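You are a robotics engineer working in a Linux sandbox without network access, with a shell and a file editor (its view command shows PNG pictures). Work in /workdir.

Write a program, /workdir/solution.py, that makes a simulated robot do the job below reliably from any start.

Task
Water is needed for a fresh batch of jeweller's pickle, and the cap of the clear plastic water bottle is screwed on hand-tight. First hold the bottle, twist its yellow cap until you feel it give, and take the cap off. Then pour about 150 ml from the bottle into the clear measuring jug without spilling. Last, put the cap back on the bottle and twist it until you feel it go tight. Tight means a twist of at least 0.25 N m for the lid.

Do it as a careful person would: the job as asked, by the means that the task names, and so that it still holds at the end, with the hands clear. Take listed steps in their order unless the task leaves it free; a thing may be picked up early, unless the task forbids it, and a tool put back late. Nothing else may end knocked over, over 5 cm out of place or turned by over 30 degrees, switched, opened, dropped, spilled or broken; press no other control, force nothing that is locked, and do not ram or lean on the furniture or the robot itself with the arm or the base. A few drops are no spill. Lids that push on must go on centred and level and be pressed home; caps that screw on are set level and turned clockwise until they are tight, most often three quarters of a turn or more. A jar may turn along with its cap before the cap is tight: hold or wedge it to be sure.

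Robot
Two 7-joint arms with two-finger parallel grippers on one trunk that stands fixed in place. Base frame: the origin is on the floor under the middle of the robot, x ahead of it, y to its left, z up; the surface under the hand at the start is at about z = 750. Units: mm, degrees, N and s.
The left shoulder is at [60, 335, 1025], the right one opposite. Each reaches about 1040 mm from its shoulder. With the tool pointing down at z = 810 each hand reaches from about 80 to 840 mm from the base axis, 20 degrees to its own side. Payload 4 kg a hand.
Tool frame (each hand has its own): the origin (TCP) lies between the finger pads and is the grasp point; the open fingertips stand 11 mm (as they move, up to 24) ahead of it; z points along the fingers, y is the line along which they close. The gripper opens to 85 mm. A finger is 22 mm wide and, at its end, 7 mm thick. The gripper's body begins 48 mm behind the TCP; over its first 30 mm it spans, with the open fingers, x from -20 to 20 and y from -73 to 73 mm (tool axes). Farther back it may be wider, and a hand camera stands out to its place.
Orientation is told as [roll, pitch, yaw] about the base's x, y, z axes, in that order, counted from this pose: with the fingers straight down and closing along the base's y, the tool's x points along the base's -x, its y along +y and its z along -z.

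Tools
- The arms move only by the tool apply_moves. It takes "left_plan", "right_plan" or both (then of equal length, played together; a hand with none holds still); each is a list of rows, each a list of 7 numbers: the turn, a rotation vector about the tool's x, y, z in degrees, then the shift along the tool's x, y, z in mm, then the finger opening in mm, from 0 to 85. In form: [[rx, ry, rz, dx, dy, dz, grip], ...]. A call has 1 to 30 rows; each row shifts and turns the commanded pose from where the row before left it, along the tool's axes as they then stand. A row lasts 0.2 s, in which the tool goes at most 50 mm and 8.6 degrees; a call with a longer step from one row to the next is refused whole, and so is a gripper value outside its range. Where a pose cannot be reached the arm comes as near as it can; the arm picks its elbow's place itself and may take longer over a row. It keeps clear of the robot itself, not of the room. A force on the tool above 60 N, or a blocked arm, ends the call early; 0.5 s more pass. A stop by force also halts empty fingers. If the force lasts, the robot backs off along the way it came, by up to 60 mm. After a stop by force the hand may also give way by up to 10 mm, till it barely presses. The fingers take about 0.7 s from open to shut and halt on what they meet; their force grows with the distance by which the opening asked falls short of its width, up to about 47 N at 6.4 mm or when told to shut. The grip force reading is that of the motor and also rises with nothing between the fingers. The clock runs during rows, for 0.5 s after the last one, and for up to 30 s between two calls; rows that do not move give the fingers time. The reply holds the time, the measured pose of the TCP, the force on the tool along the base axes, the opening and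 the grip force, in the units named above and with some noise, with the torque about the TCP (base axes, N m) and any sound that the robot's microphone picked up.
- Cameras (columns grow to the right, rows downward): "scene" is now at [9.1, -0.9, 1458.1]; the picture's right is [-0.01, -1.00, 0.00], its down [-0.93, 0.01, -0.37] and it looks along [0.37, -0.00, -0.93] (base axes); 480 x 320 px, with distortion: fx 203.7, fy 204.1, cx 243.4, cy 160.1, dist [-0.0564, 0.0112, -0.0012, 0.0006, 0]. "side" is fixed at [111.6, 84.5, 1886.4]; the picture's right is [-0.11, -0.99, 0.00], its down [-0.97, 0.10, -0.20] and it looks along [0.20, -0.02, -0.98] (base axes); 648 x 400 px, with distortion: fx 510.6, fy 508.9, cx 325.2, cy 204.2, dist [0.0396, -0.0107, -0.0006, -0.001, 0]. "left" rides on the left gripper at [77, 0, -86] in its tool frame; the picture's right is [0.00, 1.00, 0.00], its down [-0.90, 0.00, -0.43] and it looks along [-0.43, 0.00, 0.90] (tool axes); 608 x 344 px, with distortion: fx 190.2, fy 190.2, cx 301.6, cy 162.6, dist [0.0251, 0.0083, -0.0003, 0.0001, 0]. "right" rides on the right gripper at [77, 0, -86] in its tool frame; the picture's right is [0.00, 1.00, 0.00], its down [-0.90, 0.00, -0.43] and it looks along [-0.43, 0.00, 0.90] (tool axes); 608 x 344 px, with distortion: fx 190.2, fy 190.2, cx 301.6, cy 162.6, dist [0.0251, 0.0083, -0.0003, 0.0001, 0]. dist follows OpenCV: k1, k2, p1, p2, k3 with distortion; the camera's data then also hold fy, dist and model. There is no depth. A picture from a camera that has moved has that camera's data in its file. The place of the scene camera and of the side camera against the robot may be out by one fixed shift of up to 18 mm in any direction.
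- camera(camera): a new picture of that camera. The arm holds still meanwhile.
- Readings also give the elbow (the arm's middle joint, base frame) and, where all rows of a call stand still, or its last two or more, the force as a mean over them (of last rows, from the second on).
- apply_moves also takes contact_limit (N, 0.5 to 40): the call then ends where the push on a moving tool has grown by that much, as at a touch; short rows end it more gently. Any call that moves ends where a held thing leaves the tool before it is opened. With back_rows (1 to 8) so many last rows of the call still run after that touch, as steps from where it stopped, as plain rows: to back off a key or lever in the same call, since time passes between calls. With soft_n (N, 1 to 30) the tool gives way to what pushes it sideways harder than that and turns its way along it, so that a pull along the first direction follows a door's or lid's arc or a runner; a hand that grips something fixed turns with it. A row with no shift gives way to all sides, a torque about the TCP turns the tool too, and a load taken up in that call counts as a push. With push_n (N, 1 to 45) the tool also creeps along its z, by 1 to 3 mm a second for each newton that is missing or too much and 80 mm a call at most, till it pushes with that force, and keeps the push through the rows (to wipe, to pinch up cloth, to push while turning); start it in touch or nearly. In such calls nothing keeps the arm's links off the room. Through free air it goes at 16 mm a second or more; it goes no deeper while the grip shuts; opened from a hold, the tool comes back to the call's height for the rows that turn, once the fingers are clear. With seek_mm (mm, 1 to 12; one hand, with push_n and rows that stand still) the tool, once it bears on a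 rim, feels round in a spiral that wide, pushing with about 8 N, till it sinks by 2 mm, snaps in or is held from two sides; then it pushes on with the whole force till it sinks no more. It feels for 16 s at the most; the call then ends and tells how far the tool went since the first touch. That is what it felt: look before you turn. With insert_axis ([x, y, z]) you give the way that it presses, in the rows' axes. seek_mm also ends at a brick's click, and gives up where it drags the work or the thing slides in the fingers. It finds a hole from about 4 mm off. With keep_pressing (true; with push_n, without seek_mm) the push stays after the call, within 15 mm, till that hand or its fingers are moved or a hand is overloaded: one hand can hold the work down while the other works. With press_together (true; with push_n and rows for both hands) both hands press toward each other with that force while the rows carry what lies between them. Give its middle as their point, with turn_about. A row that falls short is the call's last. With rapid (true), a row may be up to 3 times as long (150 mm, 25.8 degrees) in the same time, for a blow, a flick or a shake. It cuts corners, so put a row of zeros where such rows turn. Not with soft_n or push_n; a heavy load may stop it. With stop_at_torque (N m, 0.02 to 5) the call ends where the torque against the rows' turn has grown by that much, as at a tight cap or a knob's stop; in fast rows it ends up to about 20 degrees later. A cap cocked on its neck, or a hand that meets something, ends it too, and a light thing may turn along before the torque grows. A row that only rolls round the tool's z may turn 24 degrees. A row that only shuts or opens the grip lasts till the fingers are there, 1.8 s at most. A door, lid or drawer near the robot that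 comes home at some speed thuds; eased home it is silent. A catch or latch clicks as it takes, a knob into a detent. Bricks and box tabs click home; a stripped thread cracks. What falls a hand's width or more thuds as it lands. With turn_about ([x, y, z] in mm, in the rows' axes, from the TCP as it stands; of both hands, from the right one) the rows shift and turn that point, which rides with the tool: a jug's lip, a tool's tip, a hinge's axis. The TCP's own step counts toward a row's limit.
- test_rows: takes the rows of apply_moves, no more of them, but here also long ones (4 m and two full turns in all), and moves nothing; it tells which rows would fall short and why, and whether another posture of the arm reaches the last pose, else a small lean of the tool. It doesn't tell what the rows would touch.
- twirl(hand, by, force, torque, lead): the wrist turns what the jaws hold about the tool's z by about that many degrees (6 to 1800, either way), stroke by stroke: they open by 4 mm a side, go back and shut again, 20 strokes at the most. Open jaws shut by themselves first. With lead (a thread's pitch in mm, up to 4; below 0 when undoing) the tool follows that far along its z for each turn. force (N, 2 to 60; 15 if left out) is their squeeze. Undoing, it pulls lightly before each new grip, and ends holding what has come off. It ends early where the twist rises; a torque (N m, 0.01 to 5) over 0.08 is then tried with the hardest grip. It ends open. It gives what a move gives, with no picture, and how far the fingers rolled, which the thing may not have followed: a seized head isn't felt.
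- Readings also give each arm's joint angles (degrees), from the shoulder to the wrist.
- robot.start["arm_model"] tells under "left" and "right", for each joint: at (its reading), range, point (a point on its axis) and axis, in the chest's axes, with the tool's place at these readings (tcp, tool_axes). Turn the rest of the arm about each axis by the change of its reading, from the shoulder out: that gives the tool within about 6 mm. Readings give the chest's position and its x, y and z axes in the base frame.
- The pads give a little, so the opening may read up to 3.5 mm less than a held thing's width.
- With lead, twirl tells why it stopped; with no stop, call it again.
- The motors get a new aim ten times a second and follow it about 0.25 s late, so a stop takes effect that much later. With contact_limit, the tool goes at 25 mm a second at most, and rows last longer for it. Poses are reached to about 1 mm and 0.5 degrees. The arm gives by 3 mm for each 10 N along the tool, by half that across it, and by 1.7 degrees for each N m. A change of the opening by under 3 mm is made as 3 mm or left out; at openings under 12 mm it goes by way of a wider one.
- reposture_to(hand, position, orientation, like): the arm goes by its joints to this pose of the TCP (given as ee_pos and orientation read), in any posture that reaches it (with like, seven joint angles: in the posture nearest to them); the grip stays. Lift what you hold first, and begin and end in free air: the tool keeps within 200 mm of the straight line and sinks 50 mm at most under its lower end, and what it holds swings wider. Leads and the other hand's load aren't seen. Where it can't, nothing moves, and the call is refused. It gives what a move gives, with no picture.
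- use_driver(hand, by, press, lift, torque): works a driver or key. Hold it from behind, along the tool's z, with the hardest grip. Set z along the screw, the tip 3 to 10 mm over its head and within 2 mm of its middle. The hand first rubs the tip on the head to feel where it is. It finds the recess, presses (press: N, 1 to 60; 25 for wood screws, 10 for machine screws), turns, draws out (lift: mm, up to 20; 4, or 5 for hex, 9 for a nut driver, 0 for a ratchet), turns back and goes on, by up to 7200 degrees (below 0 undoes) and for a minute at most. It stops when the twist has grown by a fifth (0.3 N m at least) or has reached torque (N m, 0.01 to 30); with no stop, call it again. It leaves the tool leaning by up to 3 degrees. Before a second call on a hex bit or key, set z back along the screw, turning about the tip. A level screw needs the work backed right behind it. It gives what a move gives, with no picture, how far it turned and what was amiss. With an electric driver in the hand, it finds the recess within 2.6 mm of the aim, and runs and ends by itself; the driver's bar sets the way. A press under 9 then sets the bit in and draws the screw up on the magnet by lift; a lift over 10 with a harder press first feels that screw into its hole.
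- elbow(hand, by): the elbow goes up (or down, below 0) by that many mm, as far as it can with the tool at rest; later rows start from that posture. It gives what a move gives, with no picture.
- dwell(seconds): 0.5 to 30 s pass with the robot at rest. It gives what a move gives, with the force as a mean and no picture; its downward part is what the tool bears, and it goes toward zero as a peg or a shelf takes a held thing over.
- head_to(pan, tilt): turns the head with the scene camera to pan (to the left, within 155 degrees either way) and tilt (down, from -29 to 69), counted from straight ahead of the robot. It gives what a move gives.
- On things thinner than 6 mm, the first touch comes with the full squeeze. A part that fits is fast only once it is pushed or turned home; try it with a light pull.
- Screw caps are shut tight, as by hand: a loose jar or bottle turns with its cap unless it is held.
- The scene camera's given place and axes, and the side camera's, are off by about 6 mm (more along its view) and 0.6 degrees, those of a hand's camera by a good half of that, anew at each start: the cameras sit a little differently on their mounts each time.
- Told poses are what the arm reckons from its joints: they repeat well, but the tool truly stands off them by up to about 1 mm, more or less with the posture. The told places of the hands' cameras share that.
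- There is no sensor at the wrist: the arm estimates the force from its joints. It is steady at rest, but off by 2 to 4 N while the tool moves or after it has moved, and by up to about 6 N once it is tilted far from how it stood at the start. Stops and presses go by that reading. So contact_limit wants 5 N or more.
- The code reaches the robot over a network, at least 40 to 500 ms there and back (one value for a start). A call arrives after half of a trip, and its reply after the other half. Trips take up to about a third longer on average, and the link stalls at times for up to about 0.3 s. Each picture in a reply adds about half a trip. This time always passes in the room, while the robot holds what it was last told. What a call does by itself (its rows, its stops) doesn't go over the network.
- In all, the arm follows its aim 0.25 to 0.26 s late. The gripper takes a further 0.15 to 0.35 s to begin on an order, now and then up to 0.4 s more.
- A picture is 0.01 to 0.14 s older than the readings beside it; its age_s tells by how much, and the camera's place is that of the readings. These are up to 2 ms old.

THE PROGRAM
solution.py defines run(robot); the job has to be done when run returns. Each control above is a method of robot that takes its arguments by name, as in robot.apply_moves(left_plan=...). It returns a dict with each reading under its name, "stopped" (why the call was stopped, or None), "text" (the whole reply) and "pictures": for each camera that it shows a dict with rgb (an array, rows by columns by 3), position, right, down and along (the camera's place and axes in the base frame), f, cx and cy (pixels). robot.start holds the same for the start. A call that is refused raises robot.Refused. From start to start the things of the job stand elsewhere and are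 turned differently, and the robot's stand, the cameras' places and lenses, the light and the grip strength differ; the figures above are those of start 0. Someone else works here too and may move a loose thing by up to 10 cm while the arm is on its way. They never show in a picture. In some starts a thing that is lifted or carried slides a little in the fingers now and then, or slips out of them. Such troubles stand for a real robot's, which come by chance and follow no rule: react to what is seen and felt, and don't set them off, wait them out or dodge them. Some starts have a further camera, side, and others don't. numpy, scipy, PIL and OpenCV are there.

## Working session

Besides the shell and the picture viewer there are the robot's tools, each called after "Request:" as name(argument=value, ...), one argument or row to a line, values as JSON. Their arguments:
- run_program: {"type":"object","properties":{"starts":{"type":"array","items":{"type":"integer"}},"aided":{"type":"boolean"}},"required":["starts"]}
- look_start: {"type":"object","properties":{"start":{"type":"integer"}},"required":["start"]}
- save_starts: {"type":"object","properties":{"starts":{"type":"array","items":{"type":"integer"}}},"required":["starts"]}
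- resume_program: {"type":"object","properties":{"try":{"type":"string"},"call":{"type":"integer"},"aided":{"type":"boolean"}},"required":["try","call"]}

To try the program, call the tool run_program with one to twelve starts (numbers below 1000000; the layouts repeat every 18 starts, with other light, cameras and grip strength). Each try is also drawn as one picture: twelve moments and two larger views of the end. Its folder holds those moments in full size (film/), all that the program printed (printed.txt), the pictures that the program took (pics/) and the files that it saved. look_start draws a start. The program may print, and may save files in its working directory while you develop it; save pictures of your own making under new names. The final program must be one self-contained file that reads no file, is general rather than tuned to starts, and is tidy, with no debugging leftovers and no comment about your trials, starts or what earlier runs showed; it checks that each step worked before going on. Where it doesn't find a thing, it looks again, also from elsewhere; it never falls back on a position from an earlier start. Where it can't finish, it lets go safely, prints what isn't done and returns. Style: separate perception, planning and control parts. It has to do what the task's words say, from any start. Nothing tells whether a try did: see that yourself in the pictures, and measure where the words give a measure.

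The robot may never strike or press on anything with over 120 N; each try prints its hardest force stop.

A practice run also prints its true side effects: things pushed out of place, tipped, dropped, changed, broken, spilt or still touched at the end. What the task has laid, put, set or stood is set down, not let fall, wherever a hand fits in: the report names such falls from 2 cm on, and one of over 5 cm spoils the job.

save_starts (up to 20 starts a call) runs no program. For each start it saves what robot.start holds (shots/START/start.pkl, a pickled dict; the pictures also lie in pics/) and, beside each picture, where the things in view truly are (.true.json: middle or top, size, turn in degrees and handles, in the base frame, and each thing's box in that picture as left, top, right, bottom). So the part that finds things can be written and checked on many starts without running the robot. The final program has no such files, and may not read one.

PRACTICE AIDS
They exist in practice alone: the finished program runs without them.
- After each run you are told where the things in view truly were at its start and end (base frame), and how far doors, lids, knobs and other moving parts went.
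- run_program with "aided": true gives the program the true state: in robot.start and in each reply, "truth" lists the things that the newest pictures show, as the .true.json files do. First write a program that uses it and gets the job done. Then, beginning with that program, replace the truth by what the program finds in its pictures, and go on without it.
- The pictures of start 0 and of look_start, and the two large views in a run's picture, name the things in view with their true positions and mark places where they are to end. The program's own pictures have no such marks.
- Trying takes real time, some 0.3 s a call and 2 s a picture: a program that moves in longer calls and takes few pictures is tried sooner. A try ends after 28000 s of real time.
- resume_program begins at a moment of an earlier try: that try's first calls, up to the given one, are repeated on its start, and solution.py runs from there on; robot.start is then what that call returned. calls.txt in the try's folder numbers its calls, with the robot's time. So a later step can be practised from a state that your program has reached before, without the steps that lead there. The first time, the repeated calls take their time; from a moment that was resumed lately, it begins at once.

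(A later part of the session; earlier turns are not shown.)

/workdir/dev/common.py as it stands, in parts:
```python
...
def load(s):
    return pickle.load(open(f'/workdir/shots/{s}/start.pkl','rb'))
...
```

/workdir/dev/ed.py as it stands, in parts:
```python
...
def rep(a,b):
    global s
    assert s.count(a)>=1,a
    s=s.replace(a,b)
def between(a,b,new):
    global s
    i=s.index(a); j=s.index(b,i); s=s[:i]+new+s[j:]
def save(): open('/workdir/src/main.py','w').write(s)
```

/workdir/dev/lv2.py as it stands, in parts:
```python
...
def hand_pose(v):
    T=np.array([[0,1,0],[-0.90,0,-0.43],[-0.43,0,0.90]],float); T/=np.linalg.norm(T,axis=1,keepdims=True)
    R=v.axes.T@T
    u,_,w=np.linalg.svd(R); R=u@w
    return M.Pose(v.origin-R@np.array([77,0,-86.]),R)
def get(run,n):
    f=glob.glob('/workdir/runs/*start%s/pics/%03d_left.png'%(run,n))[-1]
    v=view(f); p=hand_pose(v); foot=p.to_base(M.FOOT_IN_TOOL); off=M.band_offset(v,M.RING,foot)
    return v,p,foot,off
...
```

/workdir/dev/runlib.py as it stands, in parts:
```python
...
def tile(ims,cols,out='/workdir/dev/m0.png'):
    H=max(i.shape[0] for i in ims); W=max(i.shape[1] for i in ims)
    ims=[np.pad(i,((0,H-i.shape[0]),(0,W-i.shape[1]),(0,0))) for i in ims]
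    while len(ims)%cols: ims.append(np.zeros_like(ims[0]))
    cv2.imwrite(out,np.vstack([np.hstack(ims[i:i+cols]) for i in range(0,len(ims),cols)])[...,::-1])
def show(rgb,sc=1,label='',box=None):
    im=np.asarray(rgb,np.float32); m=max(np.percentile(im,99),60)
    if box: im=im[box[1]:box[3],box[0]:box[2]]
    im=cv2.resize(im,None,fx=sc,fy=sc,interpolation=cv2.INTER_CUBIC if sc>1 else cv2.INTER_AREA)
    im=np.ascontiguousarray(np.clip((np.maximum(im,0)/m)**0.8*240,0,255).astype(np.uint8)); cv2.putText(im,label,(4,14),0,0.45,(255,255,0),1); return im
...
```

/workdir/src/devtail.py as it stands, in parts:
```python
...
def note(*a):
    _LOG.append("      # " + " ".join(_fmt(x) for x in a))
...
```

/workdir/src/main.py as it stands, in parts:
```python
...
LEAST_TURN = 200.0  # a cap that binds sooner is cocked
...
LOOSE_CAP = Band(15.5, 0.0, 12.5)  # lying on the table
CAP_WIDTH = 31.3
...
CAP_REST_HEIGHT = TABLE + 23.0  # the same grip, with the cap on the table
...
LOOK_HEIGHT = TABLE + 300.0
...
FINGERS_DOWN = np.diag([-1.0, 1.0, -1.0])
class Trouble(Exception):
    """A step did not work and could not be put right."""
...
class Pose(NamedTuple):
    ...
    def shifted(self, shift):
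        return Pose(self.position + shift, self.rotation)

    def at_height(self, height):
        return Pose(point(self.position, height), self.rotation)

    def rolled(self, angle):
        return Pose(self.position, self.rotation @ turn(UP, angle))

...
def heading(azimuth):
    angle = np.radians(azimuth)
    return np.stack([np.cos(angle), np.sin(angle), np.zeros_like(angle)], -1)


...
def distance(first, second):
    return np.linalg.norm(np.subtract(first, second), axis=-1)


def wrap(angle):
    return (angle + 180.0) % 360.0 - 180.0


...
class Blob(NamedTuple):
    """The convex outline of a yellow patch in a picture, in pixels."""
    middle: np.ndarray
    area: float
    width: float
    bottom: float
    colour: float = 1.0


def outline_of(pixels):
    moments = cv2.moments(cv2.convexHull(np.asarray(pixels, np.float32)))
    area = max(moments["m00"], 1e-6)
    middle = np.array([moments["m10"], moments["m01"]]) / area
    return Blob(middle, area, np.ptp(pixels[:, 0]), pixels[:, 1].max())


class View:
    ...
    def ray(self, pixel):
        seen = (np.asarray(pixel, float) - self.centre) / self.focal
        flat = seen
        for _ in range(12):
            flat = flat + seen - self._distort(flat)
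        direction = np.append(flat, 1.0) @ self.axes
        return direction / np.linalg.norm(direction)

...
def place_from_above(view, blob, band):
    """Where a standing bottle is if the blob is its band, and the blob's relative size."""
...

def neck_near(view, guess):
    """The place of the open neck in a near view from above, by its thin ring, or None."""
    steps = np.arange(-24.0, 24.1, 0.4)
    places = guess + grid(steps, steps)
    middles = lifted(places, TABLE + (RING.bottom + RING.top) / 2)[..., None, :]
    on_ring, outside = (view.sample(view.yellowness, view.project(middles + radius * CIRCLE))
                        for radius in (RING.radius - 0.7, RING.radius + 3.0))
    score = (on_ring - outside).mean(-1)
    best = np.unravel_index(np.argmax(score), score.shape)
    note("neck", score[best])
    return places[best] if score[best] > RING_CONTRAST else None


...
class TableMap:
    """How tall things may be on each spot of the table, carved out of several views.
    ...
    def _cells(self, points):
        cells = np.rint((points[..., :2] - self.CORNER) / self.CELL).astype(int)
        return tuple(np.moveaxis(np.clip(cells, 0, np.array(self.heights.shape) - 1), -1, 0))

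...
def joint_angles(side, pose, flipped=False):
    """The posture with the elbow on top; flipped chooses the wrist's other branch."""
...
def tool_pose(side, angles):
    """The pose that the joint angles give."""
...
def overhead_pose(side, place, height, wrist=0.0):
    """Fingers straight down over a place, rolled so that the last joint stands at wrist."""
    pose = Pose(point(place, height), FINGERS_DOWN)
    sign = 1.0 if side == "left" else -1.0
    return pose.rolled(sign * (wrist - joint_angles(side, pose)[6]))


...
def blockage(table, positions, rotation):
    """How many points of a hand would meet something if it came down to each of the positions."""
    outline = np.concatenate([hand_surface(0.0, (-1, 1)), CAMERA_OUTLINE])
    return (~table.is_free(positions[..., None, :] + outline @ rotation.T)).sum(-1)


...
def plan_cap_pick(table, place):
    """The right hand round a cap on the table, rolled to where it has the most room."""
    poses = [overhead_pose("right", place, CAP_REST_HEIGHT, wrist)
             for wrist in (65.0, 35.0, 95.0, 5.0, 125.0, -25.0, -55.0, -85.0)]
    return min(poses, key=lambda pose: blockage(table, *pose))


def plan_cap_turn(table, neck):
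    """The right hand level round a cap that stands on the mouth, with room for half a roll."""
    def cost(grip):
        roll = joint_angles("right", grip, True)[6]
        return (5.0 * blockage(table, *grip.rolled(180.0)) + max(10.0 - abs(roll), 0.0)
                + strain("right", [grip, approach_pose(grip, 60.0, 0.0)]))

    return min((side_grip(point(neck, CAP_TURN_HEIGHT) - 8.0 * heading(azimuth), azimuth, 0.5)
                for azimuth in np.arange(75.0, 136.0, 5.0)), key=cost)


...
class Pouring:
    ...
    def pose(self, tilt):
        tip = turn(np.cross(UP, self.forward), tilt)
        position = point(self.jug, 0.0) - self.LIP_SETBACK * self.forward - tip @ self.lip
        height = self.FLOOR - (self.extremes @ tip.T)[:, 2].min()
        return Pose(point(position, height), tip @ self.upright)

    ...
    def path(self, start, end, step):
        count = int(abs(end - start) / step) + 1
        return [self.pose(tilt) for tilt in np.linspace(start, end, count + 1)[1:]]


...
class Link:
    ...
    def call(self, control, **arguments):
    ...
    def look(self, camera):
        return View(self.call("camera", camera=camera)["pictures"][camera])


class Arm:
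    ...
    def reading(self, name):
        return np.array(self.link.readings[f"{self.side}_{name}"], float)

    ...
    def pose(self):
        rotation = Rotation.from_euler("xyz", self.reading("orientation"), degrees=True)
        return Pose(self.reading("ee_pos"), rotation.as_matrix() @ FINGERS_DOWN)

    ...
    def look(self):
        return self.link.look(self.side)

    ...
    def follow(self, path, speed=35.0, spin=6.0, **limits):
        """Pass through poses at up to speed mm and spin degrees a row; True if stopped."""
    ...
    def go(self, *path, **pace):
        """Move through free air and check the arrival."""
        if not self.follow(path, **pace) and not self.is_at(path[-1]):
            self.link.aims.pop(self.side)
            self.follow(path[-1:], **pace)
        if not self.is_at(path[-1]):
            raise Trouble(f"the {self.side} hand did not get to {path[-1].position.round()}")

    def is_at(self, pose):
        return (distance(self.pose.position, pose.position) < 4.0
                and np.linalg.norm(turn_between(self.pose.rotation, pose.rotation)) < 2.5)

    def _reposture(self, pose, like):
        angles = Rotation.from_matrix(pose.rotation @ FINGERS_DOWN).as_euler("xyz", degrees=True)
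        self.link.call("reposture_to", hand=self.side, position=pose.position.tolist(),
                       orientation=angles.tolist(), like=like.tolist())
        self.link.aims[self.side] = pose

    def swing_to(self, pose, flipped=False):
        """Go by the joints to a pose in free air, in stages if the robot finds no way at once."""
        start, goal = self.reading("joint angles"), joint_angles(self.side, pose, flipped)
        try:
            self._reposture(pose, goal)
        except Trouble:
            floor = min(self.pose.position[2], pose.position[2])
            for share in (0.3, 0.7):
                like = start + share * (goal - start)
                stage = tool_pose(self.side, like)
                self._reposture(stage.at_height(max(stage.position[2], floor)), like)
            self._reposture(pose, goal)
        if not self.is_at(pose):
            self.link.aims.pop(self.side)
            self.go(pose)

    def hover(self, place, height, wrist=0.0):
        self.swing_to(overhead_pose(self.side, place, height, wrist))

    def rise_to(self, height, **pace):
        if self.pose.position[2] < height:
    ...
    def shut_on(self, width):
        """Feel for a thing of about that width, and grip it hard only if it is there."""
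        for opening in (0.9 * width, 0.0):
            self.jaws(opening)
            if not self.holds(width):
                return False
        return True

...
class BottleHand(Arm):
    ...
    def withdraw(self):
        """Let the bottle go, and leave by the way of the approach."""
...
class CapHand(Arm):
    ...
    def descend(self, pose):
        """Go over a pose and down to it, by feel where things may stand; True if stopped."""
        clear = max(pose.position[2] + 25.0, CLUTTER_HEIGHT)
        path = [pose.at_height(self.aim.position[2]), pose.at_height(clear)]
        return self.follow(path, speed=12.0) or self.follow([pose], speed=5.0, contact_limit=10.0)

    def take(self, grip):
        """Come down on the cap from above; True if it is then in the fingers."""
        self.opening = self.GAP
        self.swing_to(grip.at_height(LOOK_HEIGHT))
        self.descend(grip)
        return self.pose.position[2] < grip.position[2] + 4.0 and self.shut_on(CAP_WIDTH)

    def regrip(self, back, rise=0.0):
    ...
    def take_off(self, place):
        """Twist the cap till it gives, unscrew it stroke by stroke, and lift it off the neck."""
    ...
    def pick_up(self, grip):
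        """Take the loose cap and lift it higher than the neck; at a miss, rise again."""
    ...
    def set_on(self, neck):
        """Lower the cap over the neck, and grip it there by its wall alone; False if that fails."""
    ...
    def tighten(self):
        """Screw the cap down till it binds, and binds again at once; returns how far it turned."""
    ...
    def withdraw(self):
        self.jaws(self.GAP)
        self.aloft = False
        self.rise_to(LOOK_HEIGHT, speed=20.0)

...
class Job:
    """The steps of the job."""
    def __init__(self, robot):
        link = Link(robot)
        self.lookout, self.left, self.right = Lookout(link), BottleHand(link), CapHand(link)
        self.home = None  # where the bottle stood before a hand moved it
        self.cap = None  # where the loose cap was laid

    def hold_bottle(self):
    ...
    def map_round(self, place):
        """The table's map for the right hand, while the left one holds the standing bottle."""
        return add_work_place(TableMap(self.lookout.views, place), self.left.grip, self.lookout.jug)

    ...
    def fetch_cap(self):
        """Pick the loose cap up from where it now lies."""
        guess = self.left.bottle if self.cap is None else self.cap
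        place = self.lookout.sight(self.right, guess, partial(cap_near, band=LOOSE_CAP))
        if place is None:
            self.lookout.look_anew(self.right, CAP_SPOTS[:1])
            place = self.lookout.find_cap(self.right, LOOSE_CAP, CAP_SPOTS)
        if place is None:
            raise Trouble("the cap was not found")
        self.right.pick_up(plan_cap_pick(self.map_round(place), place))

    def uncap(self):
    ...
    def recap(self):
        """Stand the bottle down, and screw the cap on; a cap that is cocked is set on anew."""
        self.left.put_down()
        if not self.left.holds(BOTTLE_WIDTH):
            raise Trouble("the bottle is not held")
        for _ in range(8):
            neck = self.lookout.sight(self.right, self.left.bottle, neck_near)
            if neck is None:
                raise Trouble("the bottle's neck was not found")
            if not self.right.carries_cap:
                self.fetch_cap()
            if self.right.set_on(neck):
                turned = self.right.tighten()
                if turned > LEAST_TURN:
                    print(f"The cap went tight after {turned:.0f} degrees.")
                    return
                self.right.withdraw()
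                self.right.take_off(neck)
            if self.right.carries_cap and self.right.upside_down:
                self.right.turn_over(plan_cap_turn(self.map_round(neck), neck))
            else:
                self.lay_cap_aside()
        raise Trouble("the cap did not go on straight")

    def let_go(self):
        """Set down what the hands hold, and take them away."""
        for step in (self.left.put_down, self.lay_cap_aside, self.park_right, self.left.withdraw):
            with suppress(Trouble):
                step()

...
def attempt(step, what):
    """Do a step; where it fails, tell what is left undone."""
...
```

```bash
cd /workdir/src; cat > /tmp/e.py <<'E'
from ed import *
rep('''    width: float
    bottom: float
    colour: float = 1.0
''','''    width: float
    bottom: float
    corners: np.ndarray
    colour: float = 1.0
''')
rep('''    moments = cv2.moments(cv2.convexHull(np.asarray(pixels, np.float32)))
''','''    hull = cv2.convexHull(np.asarray(pixels, np.float32))
    moments = cv2.moments(hull)
''')
rep('''np.ptp(pixels[:, 0]), pixels[:, 1].max())
''','''np.ptp(pixels[:, 0]), pixels[:, 1].max(), hull[:, 0])
''')
rep('''def neck_near(view, guess):
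''','''def standing_cap_azimuth(views, place):
    """The way that a loose cap faces, if it is slim in all views from above; None if it is flat."""
    azimuths = np.arange(0.0, 180.0, 3.0)
    widths = np.zeros(len(azimuths))
    for view in views:
        for blob in view.yellow_blobs:
            if distance(place_from_above(view, blob, LOOSE_CAP)[0], place) < 20.0:
                rays = np.array([view.ray(corner) for corner in blob.corners])
                widths = np.maximum(widths, np.ptp(rays / rays[:, 2:] @ heading(azimuths).T, 0))
    note("slim", widths.min() / max(widths.max(), 1e-9), azimuths[np.argmin(widths)])
    return azimuths[np.argmin(widths)] if widths.min() < 0.75 * widths.max() else None


def neck_near(view, guess):
''')
rep('''def plan_cap_turn(table, neck):
''','''def plan_cap_push(table, place, azimuth):
    """Start and end of the right hand's stroke that tips a standing cap flat with one finger."""
    start = overhead_pose("right", place, CAP_REST_HEIGHT + 20.0)
    closing = np.degrees(np.arctan2(start.rotation[1, 1], start.rotation[0, 1]))
    start = start.rolled(wrap(2.0 * (closing - azimuth)) / 2.0)
    ends = [start.shifted(reach * start.rotation[:, 1]) for reach in (-36.0, 36.0)]
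    return start, min(ends, key=lambda end: (blockage(table, *end), -end.position[0]))


def plan_cap_turn(table, neck):
''')
between('''    def _reposture(self, pose, like):
''','''        if not self.is_at(pose):
            self.link.aims.pop(self.side)
            self.go(pose)
''','''    def _reposture(self, pose, like):
        """Go to a pose in the posture nearest to the given one; False if no way is found."""
        angles = Rotation.from_matrix(pose.rotation @ FINGERS_DOWN).as_euler("xyz", degrees=True)
        with suppress(Trouble):
            self.link.call("reposture_to", hand=self.side, position=pose.position.tolist(),
                           orientation=angles.tolist(), like=like.tolist())
            self.link.aims[self.side] = pose
            return True
        return False

    def swing_to(self, pose, flipped=False):
        """Go by the joints to a pose in free air, in stages if the robot finds no way at once."""
        goal = joint_angles(self.side, pose, flipped)
        floor = min(self.pose.position[2], pose.position[2])
        for _ in range(8):
            if self._reposture(pose, goal):
                break
            start = self.reading("joint angles")
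            for share in (0.3, 0.45, 0.6, 0.75, 0.15):
                like = start + share * (goal - start)
                stage = tool_pose(self.side, like)
                if self._reposture(stage.at_height(max(stage.position[2], floor)), like):
                    break
        else:
            raise Trouble(f"the {self.side} arm found no way to {pose.position.round()}")
''')
save()
E
cat ../dev/ed.py
```

```text
s=open('/workdir/src/main.py').read()
def rep(a,b):
    global s
    assert s.count(a)>=1,a
    s=s.replace(a,b)
def between(a,b,new):
    global s
    i=s.index(a); j=s.index(b,i); s=s[:i]+new+s[j:]
def save(): open('/workdir/src/main.py','w').write(s)
```

```bash
cd /workdir/src; PYTHONPATH=../dev python3 /tmp/e.py; cat > /tmp/e2.py <<'E'
from ed import *
rep('''    def take(self, grip):
        """Come down on the cap from above; True if it is then in the fingers."""
        self.opening = self.GAP
        self.swing_to(grip.at_height(LOOK_HEIGHT))
        self.descend(grip)
        return self.pose.position[2] < grip.position[2] + 4.0 and self.shut_on(CAP_WIDTH)
''','''    def straddle(self, pose):
        """Come down round the cap with open fingers; False if something is in the way."""
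        self.opening = self.GAP
        self.swing_to(pose.at_height(LOOK_HEIGHT))
        self.descend(pose)
        return self.pose.position[2] < pose.position[2] + 4.0

    def take(self, grip):
        """Come down on the cap from above; True if it is then in the fingers."""
        return self.straddle(grip) and self.shut_on(CAP_WIDTH)

    def tip_flat(self, start, end):
        """Push a cap that stands on its edge over, gently and near its top."""
        if self.straddle(start):
            self.follow([end], speed=2.0, contact_limit=10.0)
        self.withdraw()
''')
rep('''        """Pick the loose cap up from where it now lies."""
''','''        """Pick the loose cap up from where it now lies; one on its edge is only laid flat."""
''')
rep('''        self.right.pick_up(plan_cap_pick(self.map_round(place), place))
''','''        self.cap, table = place, self.map_round(place)
        azimuth = standing_cap_azimuth(self.lookout.views[-2:], place)
        if azimuth is None:
            self.right.pick_up(plan_cap_pick(table, place))
        else:
            self.right.tip_flat(*plan_cap_push(table, place, azimuth))
''')
rep('''            if self.right.set_on(neck):
                turned = self.right.tighten()
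                if turned > LEAST_TURN:
                    print(f"The cap went tight after {turned:.0f} degrees.")
                    return
                self.right.withdraw()
                self.right.take_off(neck)
''','''            if self.right.set_on(neck):
                with suppress(Trouble):
                    turned = self.right.tighten()
                    if turned > LEAST_TURN:
                        print(f"The cap went tight after {turned:.0f} degrees.")
                        return
                self.right.withdraw()
                with suppress(Trouble):
                    self.right.take_off(neck)
''')
rep('''        self.cap = None  # where the loose cap was laid
''','''        self.cap = None  # where the loose cap was last laid or seen
''')
save()
E
PYTHONPATH=../dev python3 /tmp/e2.py; cd ../dev; cat > /tmp/q.py <<'E'
import sys; sys.path.insert(0,'/workdir/dev')
from lv2 import *
L=[]
M.note=lambda *a:L.append(a)
out=[]
for d in sorted(glob.glob('/workdir/runs/0[12][0-9]_*')):
    if not 17<int(os.path.basename(d)[:3])<24: continue
    fs=sorted(glob.glob(d+'/pics/*_right.png'),key=lambda f:int(os.path.basename(f).split('_')[0]))
    prev=[]
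    for f in fs:
        n=int(os.path.basename(f).split('_')[0])
        if n<60: continue
        v=view(f); p=hand_pose(v)
        if abs(p.position[2]-1050)<5: prev.append(v)
        if p.position[2]<800:
            a=M.standing_cap_azimuth(prev[-2:],p.position[:2]); out.append('%s:%.2f%s'%(d[-4:],L[-1][1],'' if a is None else ' az%g'%a))
print(' '.join(out))
E
python3 /tmp/q.py
```

```text
1008:0.95 1009:0.93 1009:0.93 1009:0.92 1010:0.94 1011:0.94 1012:0.93 1012:0.94 1013:0.96 1014:0.95 1015:0.95 1016:0.93 1017:0.94 1018:0.94 1019:0.95 1020:0.94 1021:0.95 1023:0.95 1024:0.93 1025:0.95 1026:0.94 1027:0.95 1028:0.94 1029:0.93 1030:0.94 1031:0.94 1031:0.95 1032:0.93 1033:0.95 1034:0.94 1035:0.93 1036:0.94 1036:0.95 1037:0.94 1038:0.94 1039:0.95 1041:0.96 1042:0.96 1043:0.94 1044:0.96 1045:0.92 1049:0.94 1050:0.94 1051:0.94 1052:0.93 1053:0.94 1054:0.94 1056:0.94 1057:0.94 1060:0.95 1046:0.94 1047:0.94 1048:0.94 1061:0.62 az120 1062:0.94 1063:0.93 1069:0.94 1071:0.92 1073:0.94 1075:0.95
```

```bash
cd /workdir; cat > /tmp/tail.py <<'E'

def _run(robot):
    job = Job(robot)
    L, R = job.left, job.right
    L.opening = 0.0; R.opening = R.GAP
    L.grip = L.pose
    job.lookout.jug = np.array([377.0, -302.0]); job.lookout.views = []
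    job.lookout.look("scene"); job.lookout.look("right")
    job.cap = np.array([364.0, 35.0])
    attempt(job.recap, "cap")
    job.let_go()
E
cat src/main.py src/devtail.py /tmp/tail.py > solution.py
```

```text
(no output)
```

Request:
resume_program(
  try="023_start1061",
  call=139,
  aided=true,
)

```text
start 1061: the program ran to its end; ended at 405 s after 49 calls; force stops 0; side effects: none; picture: runs/029_start1061/film.png
truly, at the start (base frame, mm): water bottle middle [392.0, 223.0, 856.0], turned -104.0 degrees; measuring jug middle [376.0, -318.0, 822.0], turned -94.0 degrees; lid middle [392.0, 223.0, 960.0], turned -104.0 degrees; butane can middle [404.0, 400.0, 833.0], turned 90.0 degrees; torch igniter button middle [665.0, 275.0, 897.0], slid to -0.0 (shut 0.0, open 5.0); torch gas knob middle [665.0, 300.0, 875.0], turned to 0.0 degrees (shut 0.0, open 120.0); lilac case lid middle [522.0, 104.0, 822.0], turned to -0.0 degrees (shut 0.0, open 105.0); steel heat shield middle [539.0, -45.0, 785.0], turned 90.0 degrees
truly, at the end (base frame, mm): water bottle middle [370.0, 195.0, 856.0], turned -123.0 degrees; measuring jug middle [376.0, -318.0, 822.0], turned -94.0 degrees; lid middle [370.0, 195.0, 960.0], turned -17.0 degrees; bench lamp middle [610.0, -526.0, 985.0], turned 90.0 degrees; brush pot middle [510.0, -430.0, 792.0], turned 90.0 degrees; butane can middle [404.0, 400.0, 833.0], turned 90.0 degrees; lamp button middle [564.0, -566.0, 776.0], slid to -0.0 (shut 0.0, open 3.0); torch igniter button middle [665.0, 275.0, 897.0], slid to -0.0 (shut 0.0, open 5.0); flux brush middle [484.0, -289.0, 753.0], turned 94.0 degrees; lilac case lid middle [522.0, 104.0, 822.0], turned to -0.0 degrees (shut 0.0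, open 105.0); torch gas knob middle [665.0, 300.0, 875.0], turned to 0.0 degrees (shut 0.0, open 120.0); flux dish middle [570.0, -300.0, 760.0], turned 90.0 degrees; ring cone middle [424.0, 500.0, 789.0], turned 90.0 degrees; lilac case middle [521.0, 104.0, 784.0], turned 90.0 degrees; bench lamp plug middle [550.0, -868.0, 900.0], turned -180.0 degrees; butane blowtorch middle [665.0, 260.0, 821.0], turned 90.0 degrees
truly, parts that move: torch igniter button slides from 0 (shut) to 5 (open) mm: -0 at the start, -0 to -0 on the way, -0 at the end; torch gas knob turns from 0 (shut) to 120 (open) degrees: 0 at the start, 0 to 0 on the way, 0 at the end; lilac case lid turns from 0 (shut) to 105 (open) degrees: -0 at the start, -0 to -0 on the way, -0 at the end; third hand swivel turns from -80 (shut) to 80 (open) degrees: 0 at the start, 0 to 0 on the way, 0 at the end; third hand arm turns from -25 (shut) to 50 (open) degrees: 0 at the start, 0 to 0 on the way, 0 at the end; lamp button slides from 0 (shut) to 3 (open) mm: -0 at the start, -0 to -0 on the way, -0 at the end; third hand jaw turns from 0 (shut) to 10 (open) degrees: -0 at the start, -0 to -0 on the way, -0 at the end
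The cap went tight after 276 degrees.
```

```bash
cd /workdir; cut -c1-175 runs/029_start1061/log.txt | sed 's/ q .*//' | head -70
```

```text
1 cam scene bottle 371 197 857 y-121 t0 jug 377 -302 822 y-94 t0 lid 361 31 756 y-82 t0
2 cam right bottle 371 197 857 y-121 t0 jug 377 -302 822 y-94 t0 lid 361 31 756 y-82 t0
3 R repos  t=286 p 372.5 191.9 1049.6 o 0 -0.3 -56 F -0.2 0.8 -1.4 M -0.09 -0.09 -0.13 w 45.8
4 cam right bottle 371 197 857 y-121 t0 jug 377 -302 822 y-94 t0 lid 361 31 756 y-82 t0
      # neck 0.156
      # seen right [368.6 196.8]
5 R repos  t=294 p 372.4 191.2 1050 o -0.1 -0.1 174.1 F 1 1.1 -2.4 M -0.11 0.18 -0.08 w 45.8
6 cam right bottle 371 196 857 y-121 t0 jug 377 -302 822 y-94 t0 lid 361 31 756 y-82 t0
      # neck 0.19
      # seen right [373.8 197.6]
      # sighted right [371.4 196.0] [2.2 -1.9]
7 R repos  t=301 p 363.9 34.8 1049.9 o 0.1 -0.1 -64.6 F 0.9 0.6 -1.7 M -0.04 0.2 -0.08 w 45.8
8 cam right bottle 371 196 857 y-121 t0 jug 377 -302 822 y-94 t0 lid 361 31 756 y-82 t0
      # seen right [357.1 31.2]
9 R repos  t=308 p 363.7 35.2 1049.8 o -0.2 -0.1 165.2 F 0.7 -0.8 -2.4 M 0.19 -0.02 -0.12 w 45.8
10 cam right bottle 371 196 857 y-121 t0 jug 377 -302 822 y-94 t0 lid 361 31 756 y-82 t0
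      # seen right [364.2 32.5]
      # sighted right [360.9 30.2] [2.5 -3.0]
      # slim 0.943 60.0
11 R repos  t=318 p 361.1 30.3 1049.9 o 0.1 0 -34.6 F -0.7 -1 0.1 M 0.1 -0.19 -0.12 w 45.8
12 R apply16  t=322 p 360.6 30.5 880.6 o 0.1 0.1 -34.6 F 0.2 1 -1.3 M -0.23 0.03 0 w 45.8
13 R apply22 contact=10 t=326 p 361 30.1 772.6 o 0.1 0.1 -34.6 F 0 0.8 -0.5 M -0.02 0.05 -0.25 w 45.8
14 R apply1  t=328 p 360.7 30.2 774.1 o 0 0 -34.6 F 0.5 -1.1 1.5 M -0.04 0.18 -0.16 w 31.1
15 R apply1  t=329 p 360.8 30.3 774.1 o 0 0 -34.6 F 0.5 -0.3 1.5 M -0.01 0.18 -0.14 w 31.1
16 cam right bottle 371 196 857 y-121 t0 jug 377 -302 822 y-94 t0 lid 360 31 757 y-82 t0
17 R apply19  t=333 p 360.5 30.2 997.5 o 0 -0.1 -34.7 F 0.8 2.9 0 M -0.4 0.11 -0.1 w 31.1
18 R apply14  t=337 p 371.6 195.3 996.4 o 0.1 0 -55.6 F -0.1 -1.7 -0.9 M 0.29 0.02 -0.08 w 31.1
19 cam right bottle 371 196 857 y-121 t0 jug 377 -302 822 y-94 t0 lid 371 197 983 y-105 t0
      # hollow 1.14
20 R apply3 contact=6 t=338 p 371.7 196 985.6 o 0.1 0.1 -55.6 F 0.8 1 -1 M -0.17 0.11 -0.04 w 31.1
21 R apply15 contact=6 t=340 p 371.9 196.2 983.5 o 0.1 0.1 -55.6 F 0.7 0.9 -0.7 M -0.22 0.09 -0.04 w 31.1
      >> stopped in row 9 (right hand): the force on the tool changed by as much as was asked; the commanded pose now lies on the row's line, as far along as the tool got
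22 R apply4 push_n=5 t=342 p 372 196.2 983.4 o 0.3 0.1 -55.6 F 0.7 0.7 5.5 M -0.31 0.14 -0.1 w 31.1
      # set on 2.5 2.6
23 R apply4 push_n=8 seek_mm=5 t=348 p 369.9 195 977.1 o 0.4 -0.1 -55.7 F 2.4 -0.2 0.1 M 0.03 0.29 -0.11 w 31.1
      >> stopped in row 4 (right hand): it sank and bears again, or is held from two sides; the commanded pose is now the measured one
      # sought -3.7 [-1.5 -1.0 -20.9]
24 R apply30 stop_at=0.6 t=355 p 369.7 194.8 975.9 o 0.1 0.4 -145.7 F -0.6 0.5 -3.8 M 0.12 0.31 -0.14 w 31.1
      # stroke 90.0 False
25 R apply1  t=356 p 370.2 195.2 977.2 o 0 0.4 -145.8 F 0.4 0.8 -0.8 M -0.12 0.09 -0.1 w 45.8
26 R apply6  t=358 p 370.5 194.7 978.4 o 0.5 0.2 -55.4 F 0.3 1.6 -1.3 M -0.2 0.01 -0.02 w 45.8
27 R apply1  t=359 p 370.1 194.8 977.9 o 0.6 0.3 -55.5 F 0.7 2 -1.8 M -0.11 0.06 -0.11 w 31.5
28 R apply1  t=360 p 370.2 195.1 977.9 o 0.6 0.3 -55.5 F 0.6 1.9 -1.7 M -0.14 0.12 -0.11 w 31.5
29 R apply30 stop_at=0.6 t=367 p 369.8 194.7 977.6 o 0.2 0.7 -145.7 F 1.2 1.2 -2.6 M -0.01 0.28 -0.15 w 31.5
      # stroke 180.0 False
30 R apply1  t=369 p 369.9 194.6 978 o 0.2 0.7 -145.7 F 1.7 -0.8 -1.5 M 0.08 0.21 0 w 45.8
31 R apply6  t=371 p 369.9 194.2 977.2 o 0.8 0.1 -55.8 F 3.2 0.8 -1.2 M -0.1 0.53 -0.15 w 45.8
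32 R apply1  t=372 p 370.1 195.5 977.4 o 0.6 -0.2 -55.8 F 2.1 1.4 -1.6 M 0 0.27 -0.19 w 31.1
33 R apply1  t=373 p 370.2 195.5 977.4 o 0.7 -0.2 -55.8 F 1.8 1 -1.5 M 0.01 0.29 -0.2 w 31.1
34 R apply30 stop_at=0.6 t=382 p 369.8 194.8 976.3 o 0.3 0.7 -145 F 1.5 1.1 -2.7 M -0.24 0.23 0.17 w 31.1
      # stroke 270.0 False
35 R apply1  t=383 p 369.4 194.9 977 o 0 0.3 -145.7 F 2.1 0.3 -2 M -0.06 0.44 -0.05 w 45.8
36 R apply6  t=386 p 370.6 194.4 978.1 o 0.8 0.1 -55.6 F 0.8 1.1 -1.1 M -0.19 0.1 -0.04 w 45.8
37 R apply1  t=387 p 370.1 194.8 978.2 o 0.7 -0.2 -55.7 F 2.4 1.4 -0.8 M -0.15 0.14 0 w 31.5
38 R apply1  t=387 p 370.3 194.8 978.3 o 0.8 -0.2 -55.7 F 2.2 1.4 -0.7 M -0.14 0.14 0.02 w 31.5
39 R apply30 stop_at=0.6 t=389 p 369.6 194.8 978.3 o 0.8 -0.1 -59.8 F 1.6 3 0.3 M -0.31 0.06 -0.01 w 31.5
      >> stopped in row 3 (right hand): the torque grew by the amount asked; the commanded pose is now the measured one
      # stroke 274.1 True
40 R apply1  t=390 p 369.6 194.7 978.3 o 0.8 -0.1 -59.7 F 0.8 2.3 -0.1 M -0.33 0.14 -0.04 w 46.5
41 R apply1  t=390 p 369.7 194.9 977.3 o 0.9 -0.1 -55.7 F 1.1 1.6 -0.2 M -0.1 0.21 -0.1 w 46.5
42 R apply1  t=392 p 369.6 194.9 977.2 o 0.8 -0.1 -55.7 F 1.1 1.6 0 M -0.12 0.22 -0.09 w 31.5
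43 R apply1  t=392 p 369.7 194.9 977.2 o 0.8 -0.1 -55.7 F 1.1 1.5 -0.1 M -0.11 0.22 -0.1 w 31.5
44 R apply30 stop_at=0.6 t=393 p 369.3 194.7 977.1 o 0.7 -0.2 -58 F 0.5 2.6 0 M -0.28 0.22 -0.18 w 31.5
      >> stopped in row 3 (right hand): the torque grew by the amount asked; the commanded pose is now the measured one
      # stroke 276.4 True
45 R apply1  t=395 p 369.3 194.7 977.1 o 0.7 -0.2 -58 F 0.7 2.3 -0.1 M -0.29 0.15 -0.05 w 46.5
46 R apply4  t=396 p 369.2 194 1050 o 0.7 -0.2 -58 F 1.3 2.9 -1.2 M -0.58 0.32 -0.07 w 46.5
47 R repos  t=400 p 376.2 -492.1 1079.9 o -0.3 0.1 179.9 F 1.8 0.7 -2.2 M -0.13 0.2 -0.01 w 46.5
48 L apply1  t=401 p 370 190.2 864 o 0.7 75.2 103.5 F -2.8 -3.5 2.1 M 0.24 -0.08 0.19 w 85
49 L apply18  t=405 p 343.1 297.9 1129.8 o -1.1 74.9 104.1 F -1.9 -1.2 1.2 M 0.13 -0.02 0.01 w 85
```

```bash
cd /workdir; sed -i 's/L.opening = 0.0; R.opening = R.GAP/L.opening = 0.0; R.opening = 0.0; R.clear_off()/' /tmp/tail.py; cat src/main.py src/devtail.py /tmp/tail.py > solution.py
```

```text
(no output)
```

Request:
resume_program(
  try="023_start1061",
  call=62,
  aided=true,
)

```text
start 1061: the program ran to its end; ended at 522 s after 119 calls; force stops 0; side effects: none; picture: runs/030_start1061/film.png
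truly, at the start (base frame, mm): water bottle middle [392.0, 223.0, 856.0], turned -104.0 degrees; measuring jug middle [376.0, -318.0, 822.0], turned -94.0 degrees; lid middle [392.0, 223.0, 960.0], turned -104.0 degrees; butane can middle [404.0, 400.0, 833.0], turned 90.0 degrees; torch igniter button middle [665.0, 275.0, 897.0], slid to -0.0 (shut 0.0, open 5.0); torch gas knob middle [665.0, 300.0, 875.0], turned to 0.0 degrees (shut 0.0, open 120.0); lilac case lid middle [522.0, 104.0, 822.0], turned to -0.0 degrees (shut 0.0, open 105.0); steel heat shield middle [539.0, -45.0, 785.0], turned 90.0 degrees
truly, at the end (base frame, mm): water bottle middle [371.0, 192.0, 856.0], turned -105.0 degrees; measuring jug middle [376.0, -318.0, 822.0], turned -94.0 degrees; bench lamp middle [610.0, -526.0, 985.0], turned 90.0 degrees; brush pot middle [510.0, -430.0, 792.0], turned 90.0 degrees; butane can middle [404.0, 400.0, 833.0], turned 90.0 degrees; lamp button middle [564.0, -566.0, 776.0], slid to -0.0 (shut 0.0, open 3.0); torch igniter button middle [665.0, 275.0, 897.0], slid to -0.0 (shut 0.0, open 5.0); flux brush middle [484.0, -289.0, 753.0], turned 94.0 degrees; lilac case lid middle [522.0, 104.0, 822.0], turned to -0.0 degrees (shut 0.0, open 105.0); torch gas knob middle [665.0, 300.0, 875.0], turned to 0.0 degrees (shut 0.0, open 120.0); flux dish middle [570.0, -300.0, 760.0], turned 90.0 degrees; ring cone middle [424.0, 500.0, 789.0], turned 90.0 degrees; bench lamp plug middle [550.0, -868.0, 900.0], turned -180.0 degrees; lilac case middle [521.0, 104.0, 784.0], turned 90.0 degrees
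truly, parts that move: torch igniter button slides from 0 (shut) to 5 (open) mm: -0 at the start, -0 to -0 on the way, -0 at the end; torch gas knob turns from 0 (shut) to 120 (open) degrees: 0 at the start, 0 to 0 on the way, 0 at the end; lilac case lid turns from 0 (shut) to 105 (open) degrees: -0 at the start, -0 to -0 on the way, -0 at the end; third hand swivel turns from -80 (shut) to 80 (open) degrees: 0 at the start, 0 to 0 on the way, 0 at the end; third hand arm turns from -25 (shut) to 50 (open) degrees: 0 at the start, 0 to 0 on the way, 0 at the end; third hand jaw turns from 0 (shut) to 10 (open) degrees: -0 at the start, -0 to -0 on the way, -0 at the end; lamp button slides from 0 (shut) to 3 (open) mm: -0 at the start, -0 to -0 on the way, -0 at the end
Not done: cap (the cap did not go on straight)
```

```bash
cd /workdir; cut -c1-175 runs/030_start1061/log.txt | sed 's/ q .*//; s/ bottle.* lid/ lid/; s/ M .* w / w /; s/; the commanded.*//' | head -90
```

```text
1 R apply1  t=138 p 362.7 32.3 795.5 o 0.1 -0.1 -55.9 F -0.6 -0.1 0.4 w 45.8
2 R apply13  t=141 p 361.7 32.3 1050.6 o 0.2 -0.1 -56 F -0.4 0.5 -0.7 w 45.8
3 cam scene lid 361 31 756 y-82 t0
4 cam right lid 361 31 756 y-82 t0
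5 R repos  t=144 p 370.7 192.3 1049.1 o -0.1 -0.2 -55.5 F 0.6 0.5 -0.2 w 45.8
6 cam right lid 361 31 756 y-82 t0
      # neck 0.161
      # seen right [369.5 192.3]
7 R repos  t=151 p 370.3 191.7 1050.6 o -0.2 -0.1 174.6 F 0.3 0.9 -1.8 w 45.8
8 cam right lid 361 31 756 y-82 t0
      # neck 0.182
      # seen right [374.7 193.1]
      # sighted right [372.2 191.5] [2.3 -1.8]
9 R repos  t=159 p 363.6 35.1 1050.4 o 0.3 0 -64.9 F 1.9 1.7 -1.3 w 45.8
10 cam right lid 361 31 756 y-82 t0
      # seen right [357.6 31.5]
11 R repos  t=166 p 363.6 34.9 1049.6 o -0.2 0 165.3 F 1.2 0.3 -1.1 w 45.8
12 cam right lid 361 31 756 y-82 t0
      # seen right [364.0 32.5]
      # sighted right [361.0 30.5] [2.4 -2.7]
      # slim 0.933 72.0
13 R repos  t=175 p 361.1 30.4 1049.9 o 0.1 -0.1 -34.8 F 2.9 0.8 -0.8 w 45.8
14 R apply16  t=179 p 360.8 30.7 880.4 o 0.1 0 -34.8 F 1.1 1.2 -1 w 45.8
15 R apply22 contact=10 t=184 p 361.1 30.8 772.8 o 0.1 0 -34.8 F 0.2 0.2 0.5 w 45.8
16 R apply1  t=186 p 360.8 30.3 774.2 o 0 0 -34.8 F -0.5 -0.9 4.5 w 31.1
17 R apply1  t=187 p 360.8 30.4 774.2 o 0 0 -34.8 F 0.7 0.2 2.9 w 31.1
18 cam right lid 361 31 757 y-82 t0
19 R apply19  t=191 p 361 30.3 973.7 o 0.1 0 -34.8 F 1.3 -1 -0.1 w 0
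      >> stopped in row 18 (right hand): the held thing left the tool
20 R apply1  t=193 p 361 30.3 973.7 o 0.1 0 -34.8 F 1.3 -1.1 -0.2 w 45.8
21 R apply4  t=194 p 360.6 30 1050.9 o 0.2 -0.1 -34.9 F 1.6 1.5 -1 w 45.8
22 R repos  t=196 p 370.8 192.1 1050.8 o 0.1 0.1 -55.6 F 0.7 0.2 -0.1 w 45.8
23 cam right lid 442 -63 756 y-171 t0
      # neck 0.159
      # seen right [369.5 192.3]
24 R repos  t=204 p 370.6 192 1049.9 o -0.2 -0.1 174.4 F 1.5 1 -0.7 w 45.8
25 cam right lid 442 -63 756 y-171 t0
      # neck 0.184
      # seen right [374.7 193.1]
      # sighted right [372.2 191.5] [2.2 -1.8]
26 R repos  t=211 p 360.8 30.1 1050.4 o 0.1 -0.2 -64.8 F -1.2 0.4 1 w 45.8
27 cam right lid 442 -63 756 y-171 t0
      # seen right None
28 R repos  t=219 p 360.8 30.4 1050.3 o 0 0 165.3 F -0.5 0.3 -0.3 w 45.8
29 cam right lid 442 -63 756 y-171 t0
      # seen right [443.1 -61.9]
30 R repos  t=226 p 443.4 -61.6 1050.1 o 0.1 0 -79.9 F 0.6 1.3 -1.1 w 45.8
31 cam right lid 442 -63 756 y-171 t0
      # seen right [438.5 -61.5]
32 R repos  t=234 p 443.4 -62 1050 o -0.2 0 150.4 F 0.7 -0.2 1.2 w 45.8
33 cam right lid 442 -63 756 y-171 t0
      # seen right [445.7 -62.5]
      # sighted right [441.9 -63.7] [2.8 -3.0]
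      # slim 0.918 60.0
34 R repos  t=242 p 442 -63.9 1049.8 o 0.2 -0.2 -79.9 F 1.5 0.3 -1.4 w 45.8
35 R apply16  t=245 p 441.6 -64 880.4 o 0.1 -0.1 -79.9 F 3 0.7 0.6 w 45.8
36 R apply22 contact=10 t=248 p 442.3 -63.2 841.5 o 0.3 -0.1 -79.9 F -1.8 -1.1 0.9 w 45.8
      >> stopped in row 11 (right hand): the force on the tool changed by as much as was asked
37 R apply1  t=249 p 441.6 -63.9 841.9 o 0.3 -0.1 -79.9 F -1.1 -0.1 1.7 w 45.8
38 R apply11  t=252 p 442.6 -63.5 1050.5 o 0 0.1 -80 F 1.5 -0.5 -2.1 w 45.8
39 R repos  t=254 p 370.2 192.1 1049.9 o 0 0 -55.9 F 0.9 2.1 -0.5 w 45.8
40 cam right lid 442 -63 756 y-171 t0
      # neck 0.173
      # seen right [369.5 192.7]
41 R repos  t=262 p 370.5 192.2 1050 o -0.2 -0.1 174.2 F 2.2 1.5 0 w 45.8
42 cam right lid 442 -63 756 y-171 t0
      # neck 0.177
      # seen right [374.7 193.1]
      # sighted right [372.1 191.7] [2.4 -1.7]
43 R repos  t=269 p 441.8 -63.9 1049.6 o 0.1 0 -79.8 F 1.5 0.8 0.2 w 45.8
44 cam right lid 442 -63 756 y-171 t0
      # seen right [438.3 -61.8]
45 R repos  t=276 p 442.2 -63.8 1049.9 o -0.2 0.1 150.1 F 1.6 -1.9 -1.3 w 45.8
46 cam right lid 442 -63 756 y-171 t0
      # seen right [445.7 -62.5]
      # sighted right [441.8 -63.9] [2.7 -3.1]
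      # slim 0.92 60.0
47 R repos  t=284 p 441.5 -63.6 1050 o -0.1 -0.1 -80 F 1.4 0.6 -0.2 w 45.8
48 R apply16  t=288 p 441.5 -64 880 o -0.1 -0.1 -80 F 1.6 1.5 -0.9 w 45.8
49 R apply22 contact=10 t=291 p 442.7 -64 841.5 o 0.2 0 -80.1 F 0.4 2.5 -0.4 w 45.8
      >> stopped in row 11 (right hand): the force on the tool changed by as much as was asked
50 R apply1  t=292 p 442 -64 842 o 0.3 0.1 -80.1 F 1.6 1.6 0.4 w 45.8
51 R apply11  t=294 p 442.6 -63.6 1050.8 o 0.2 0.1 -80.1 F 1.6 -0.6 -1.3 w 45.8
52 R repos  t=297 p 370.1 191.9 1050 o 0 -0.2 -55.7 F 0.5 0.8 -1.5 w 45.8
53 cam right lid 442 -63 756 y-171 t0
      # neck 0.175
      # seen right [369.5 192.7]
54 R repos  t=304 p 370.5 191.9 1049.8 o 0 -0.1 174.3 F -0.2 0.8 -0.3 w 45.8
55 cam right lid 442 -63 756 y-171 t0
      # neck 0.175
```

```bash
cd /workdir; ls runs/030_start1061/pics | grep png | tr '\n' ' '; grep -E "stopped|slim" runs/030_start1061/log.txt | cut -c1-90 | sort | uniq -c; grep -B1 "changed by" runs/030_start1061/log.txt | grep apply | cut -c1-110; cat dev/maps.py | head -60
```

```text
085_scene.png 086_right.png 088_right.png 091_right.png 093_right.png 096_right.png 104_right.png 110_right.png 112_right.png 115_right.png 117_right.png 120_right.png 122_right.png 130_right.png 133_right.png 135_right.png 138_right.png 146_right.png 148_right.png 151_right.png 153_right.png 161_right.png 163_right.png 166_right.png 168_right.png 176_right.png 178_right.png 181_right.png 183_right.png 191_right.png 193_right.png 195_right.png 198_right.png 205_right.png 208_right.png 210_right.png 212_right.png       1       # slim 0.918 60.0
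      1       # slim 0.92 60.0
      1       # slim 0.928 42.0
      1       # slim 0.93 60.0
      1       # slim 0.932 42.0
      1       # slim 0.933 72.0
      1       # slim 0.938 60.0
      1       # slim 0.939 60.0
      7       >> stopped in row 11 (right hand): the force on the tool changed by as much as was a
      1       >> stopped in row 18 (right hand): the held thing left the tool; the commanded pose 
36 R apply22 contact=10 t=248 p 442.3 -63.2 841.5 o 0.3 -0.1 -79.9 F -1.8 -1.1 0.9 M 0.15 -0.16 -0.05 w 45.8 q
49 R apply22 contact=10 t=291 p 442.7 -64 841.5 o 0.2 0 -80.1 F 0.4 2.5 -0.4 M -0.53 0.14 -0.1 w 45.8 q 34 35 
62 R apply22 contact=10 t=334 p 445 -63.2 841.2 o 0.8 0.1 -80.1 F 0.5 2.6 -1.5 M -0.43 0.1 -0.15 w 45.8 q 34 3
75 R apply22 contact=10 t=378 p 445.2 -62.6 841.2 o 1.1 0.1 -80.1 F 0.8 -0.8 -1.1 M 0.18 0.08 -0.1 w 45.8 q 33
88 R apply22 contact=10 t=422 p 442.4 -63.8 841.3 o 0.4 0.1 -80 F 0.5 -0.4 -0.6 M -0.12 0.24 0.11 w 45.8 q 33 
101 R apply22 contact=10 t=465 p 442.6 -63.4 841.8 o 0.4 0 -79.9 F -0.2 -1 0.4 M 0.11 0.15 -0.24 w 45.8 q 34 3
114 R apply22 contact=10 t=509 p 443 -62.9 840.8 o 0.1 0 -79.9 F -0.3 0.2 -0.7 M -0.15 0.07 -0.13 w 45.8 q 33 
from lv2 import *
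def setup(d):
    fs=sorted(glob.glob(d+'/pics/*.png'),key=lambda f:int(os.path.basename(f).split('_')[0]))
    views=[];names=[];rot=None;grip=None
    for f in fs:
        v=view(f); cam=os.path.basename(f)[:-4].split('_')[1]
        if cam in('left','right'):
            p=hand_pose(v)
            if rot is None and cam=='right' and abs(p.position[2]-980)<8: rot=p.rotation; continue
            if rot is not None and cam=='left': grip=p; break
            if p.position[2]<1040 or p.rotation[2,2]>-0.9: continue
        if rot is None: views.append(v); names.append(os.path.basename(f)[:-4])
    return views,names,rot,grip,grip.to_base(M.FOOT_IN_TOOL)[:2]
def seeds_of(place):
    P=M.TableMap.CORNER+5*M.grid(np.arange(180),np.arange(310)); return P[M.distance(P,place)<170]
if __name__=='__main__':
    d=glob.glob('/workdir/runs/02[01]_start'+sys.argv[1])[0]
    views,names,rot,grip,bottle=setup(d); ims=[]
    for v,n in zip(views,names):
        b=v.bare_table(seeds_of(bottle))>0.5
        im=show(v.rgb,1,n); im[b]=(im[b]*0.6+np.array([0,100,0])).astype(np.uint8)
        ims.append(cv2.resize(im,(470,270),interpolation=cv2.INTER_AREA))
    tile(ims,4)
```

```bash
cd /workdir/dev; cat > /tmp/q.py <<'E'
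import sys; sys.path.insert(0,'/workdir/dev')
from lv2 import *
d='/workdir/runs/030_start1061/pics/'
fs=sorted(glob.glob(d+'*.png'))
fs=[f for f in fs if int(os.path.basename(f)[:3])<=122 and '104_' not in f]
views=[view(f) for f in fs]
place=np.array([441.9,-63.7])
t=M.TableMap(views,place)
ims=[show(views[-2].rgb,1,'120'),show(views[-1].rgb,1,'122')]
h=t.heights[::-1,::-1]
img=cv2.applyColorMap((h*1.25).astype(np.uint8),cv2.COLORMAP_JET)[...,::-1]
c=t._cells(place); cy,cx=179-c[0],309-c[1]
img=cv2.resize(np.ascontiguousarray(img[cy-43:cy+43,cx-76:cx+76]),None,fx=4,fy=4,interpolation=cv2.INTER_NEAREST)
ims.append(img)
for w in range(-115,126,15):
    p=M.overhead_pose('right',place,M.CAP_REST_HEIGHT,w)
    print(w,np.round(np.degrees(np.arctan2(p.rotation[1,0],p.rotation[0,0]))),M.blockage(t,*p))
ims.append(show(views[0].rgb,1,'scene')); ims[-1]=cv2.resize(ims[-1],(608,344))
tile(ims,2)
E
python3 /tmp/q.py; python3 - <<'E'
import json,glob
f=sorted(glob.glob('/workdir/shots/*/pics/*scene*.true.json'))[0]
j=json.load(open(f))
j=j if isinstance(j,list) else j.get('things',j)
for o in j: print(o['name'],o.get('centre'),o.get('size'),o.get('yaw'))
E
```

```text
-115 -80.0 0
-100 -65.0 3
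-85 -50.0 4
-70 -35.0 7
-55 -20.0 6
-40 -5.0 3
-25 10.0 4
-10 25.0 1
5 40.0 3
20 55.0 3
35 70.0 2
50 85.0 2
65 100.0 2
80 115.0 3
95 130.0 3
110 145.0 7
125 160.0 5
water bottle [392.0, 246.0, 856.0] [64.0, 64.0, 213.0] 14.0
measuring jug [388.0, -236.0, 822.0] [173.0, 120.0, 145.0] -81.0
lid [392.0, 246.0, 960.0] [32.0, 32.0, 13.0] 14.0
butane can [677.0, 350.0, 833.0] [52.0, 52.0, 166.0] 90.0
```

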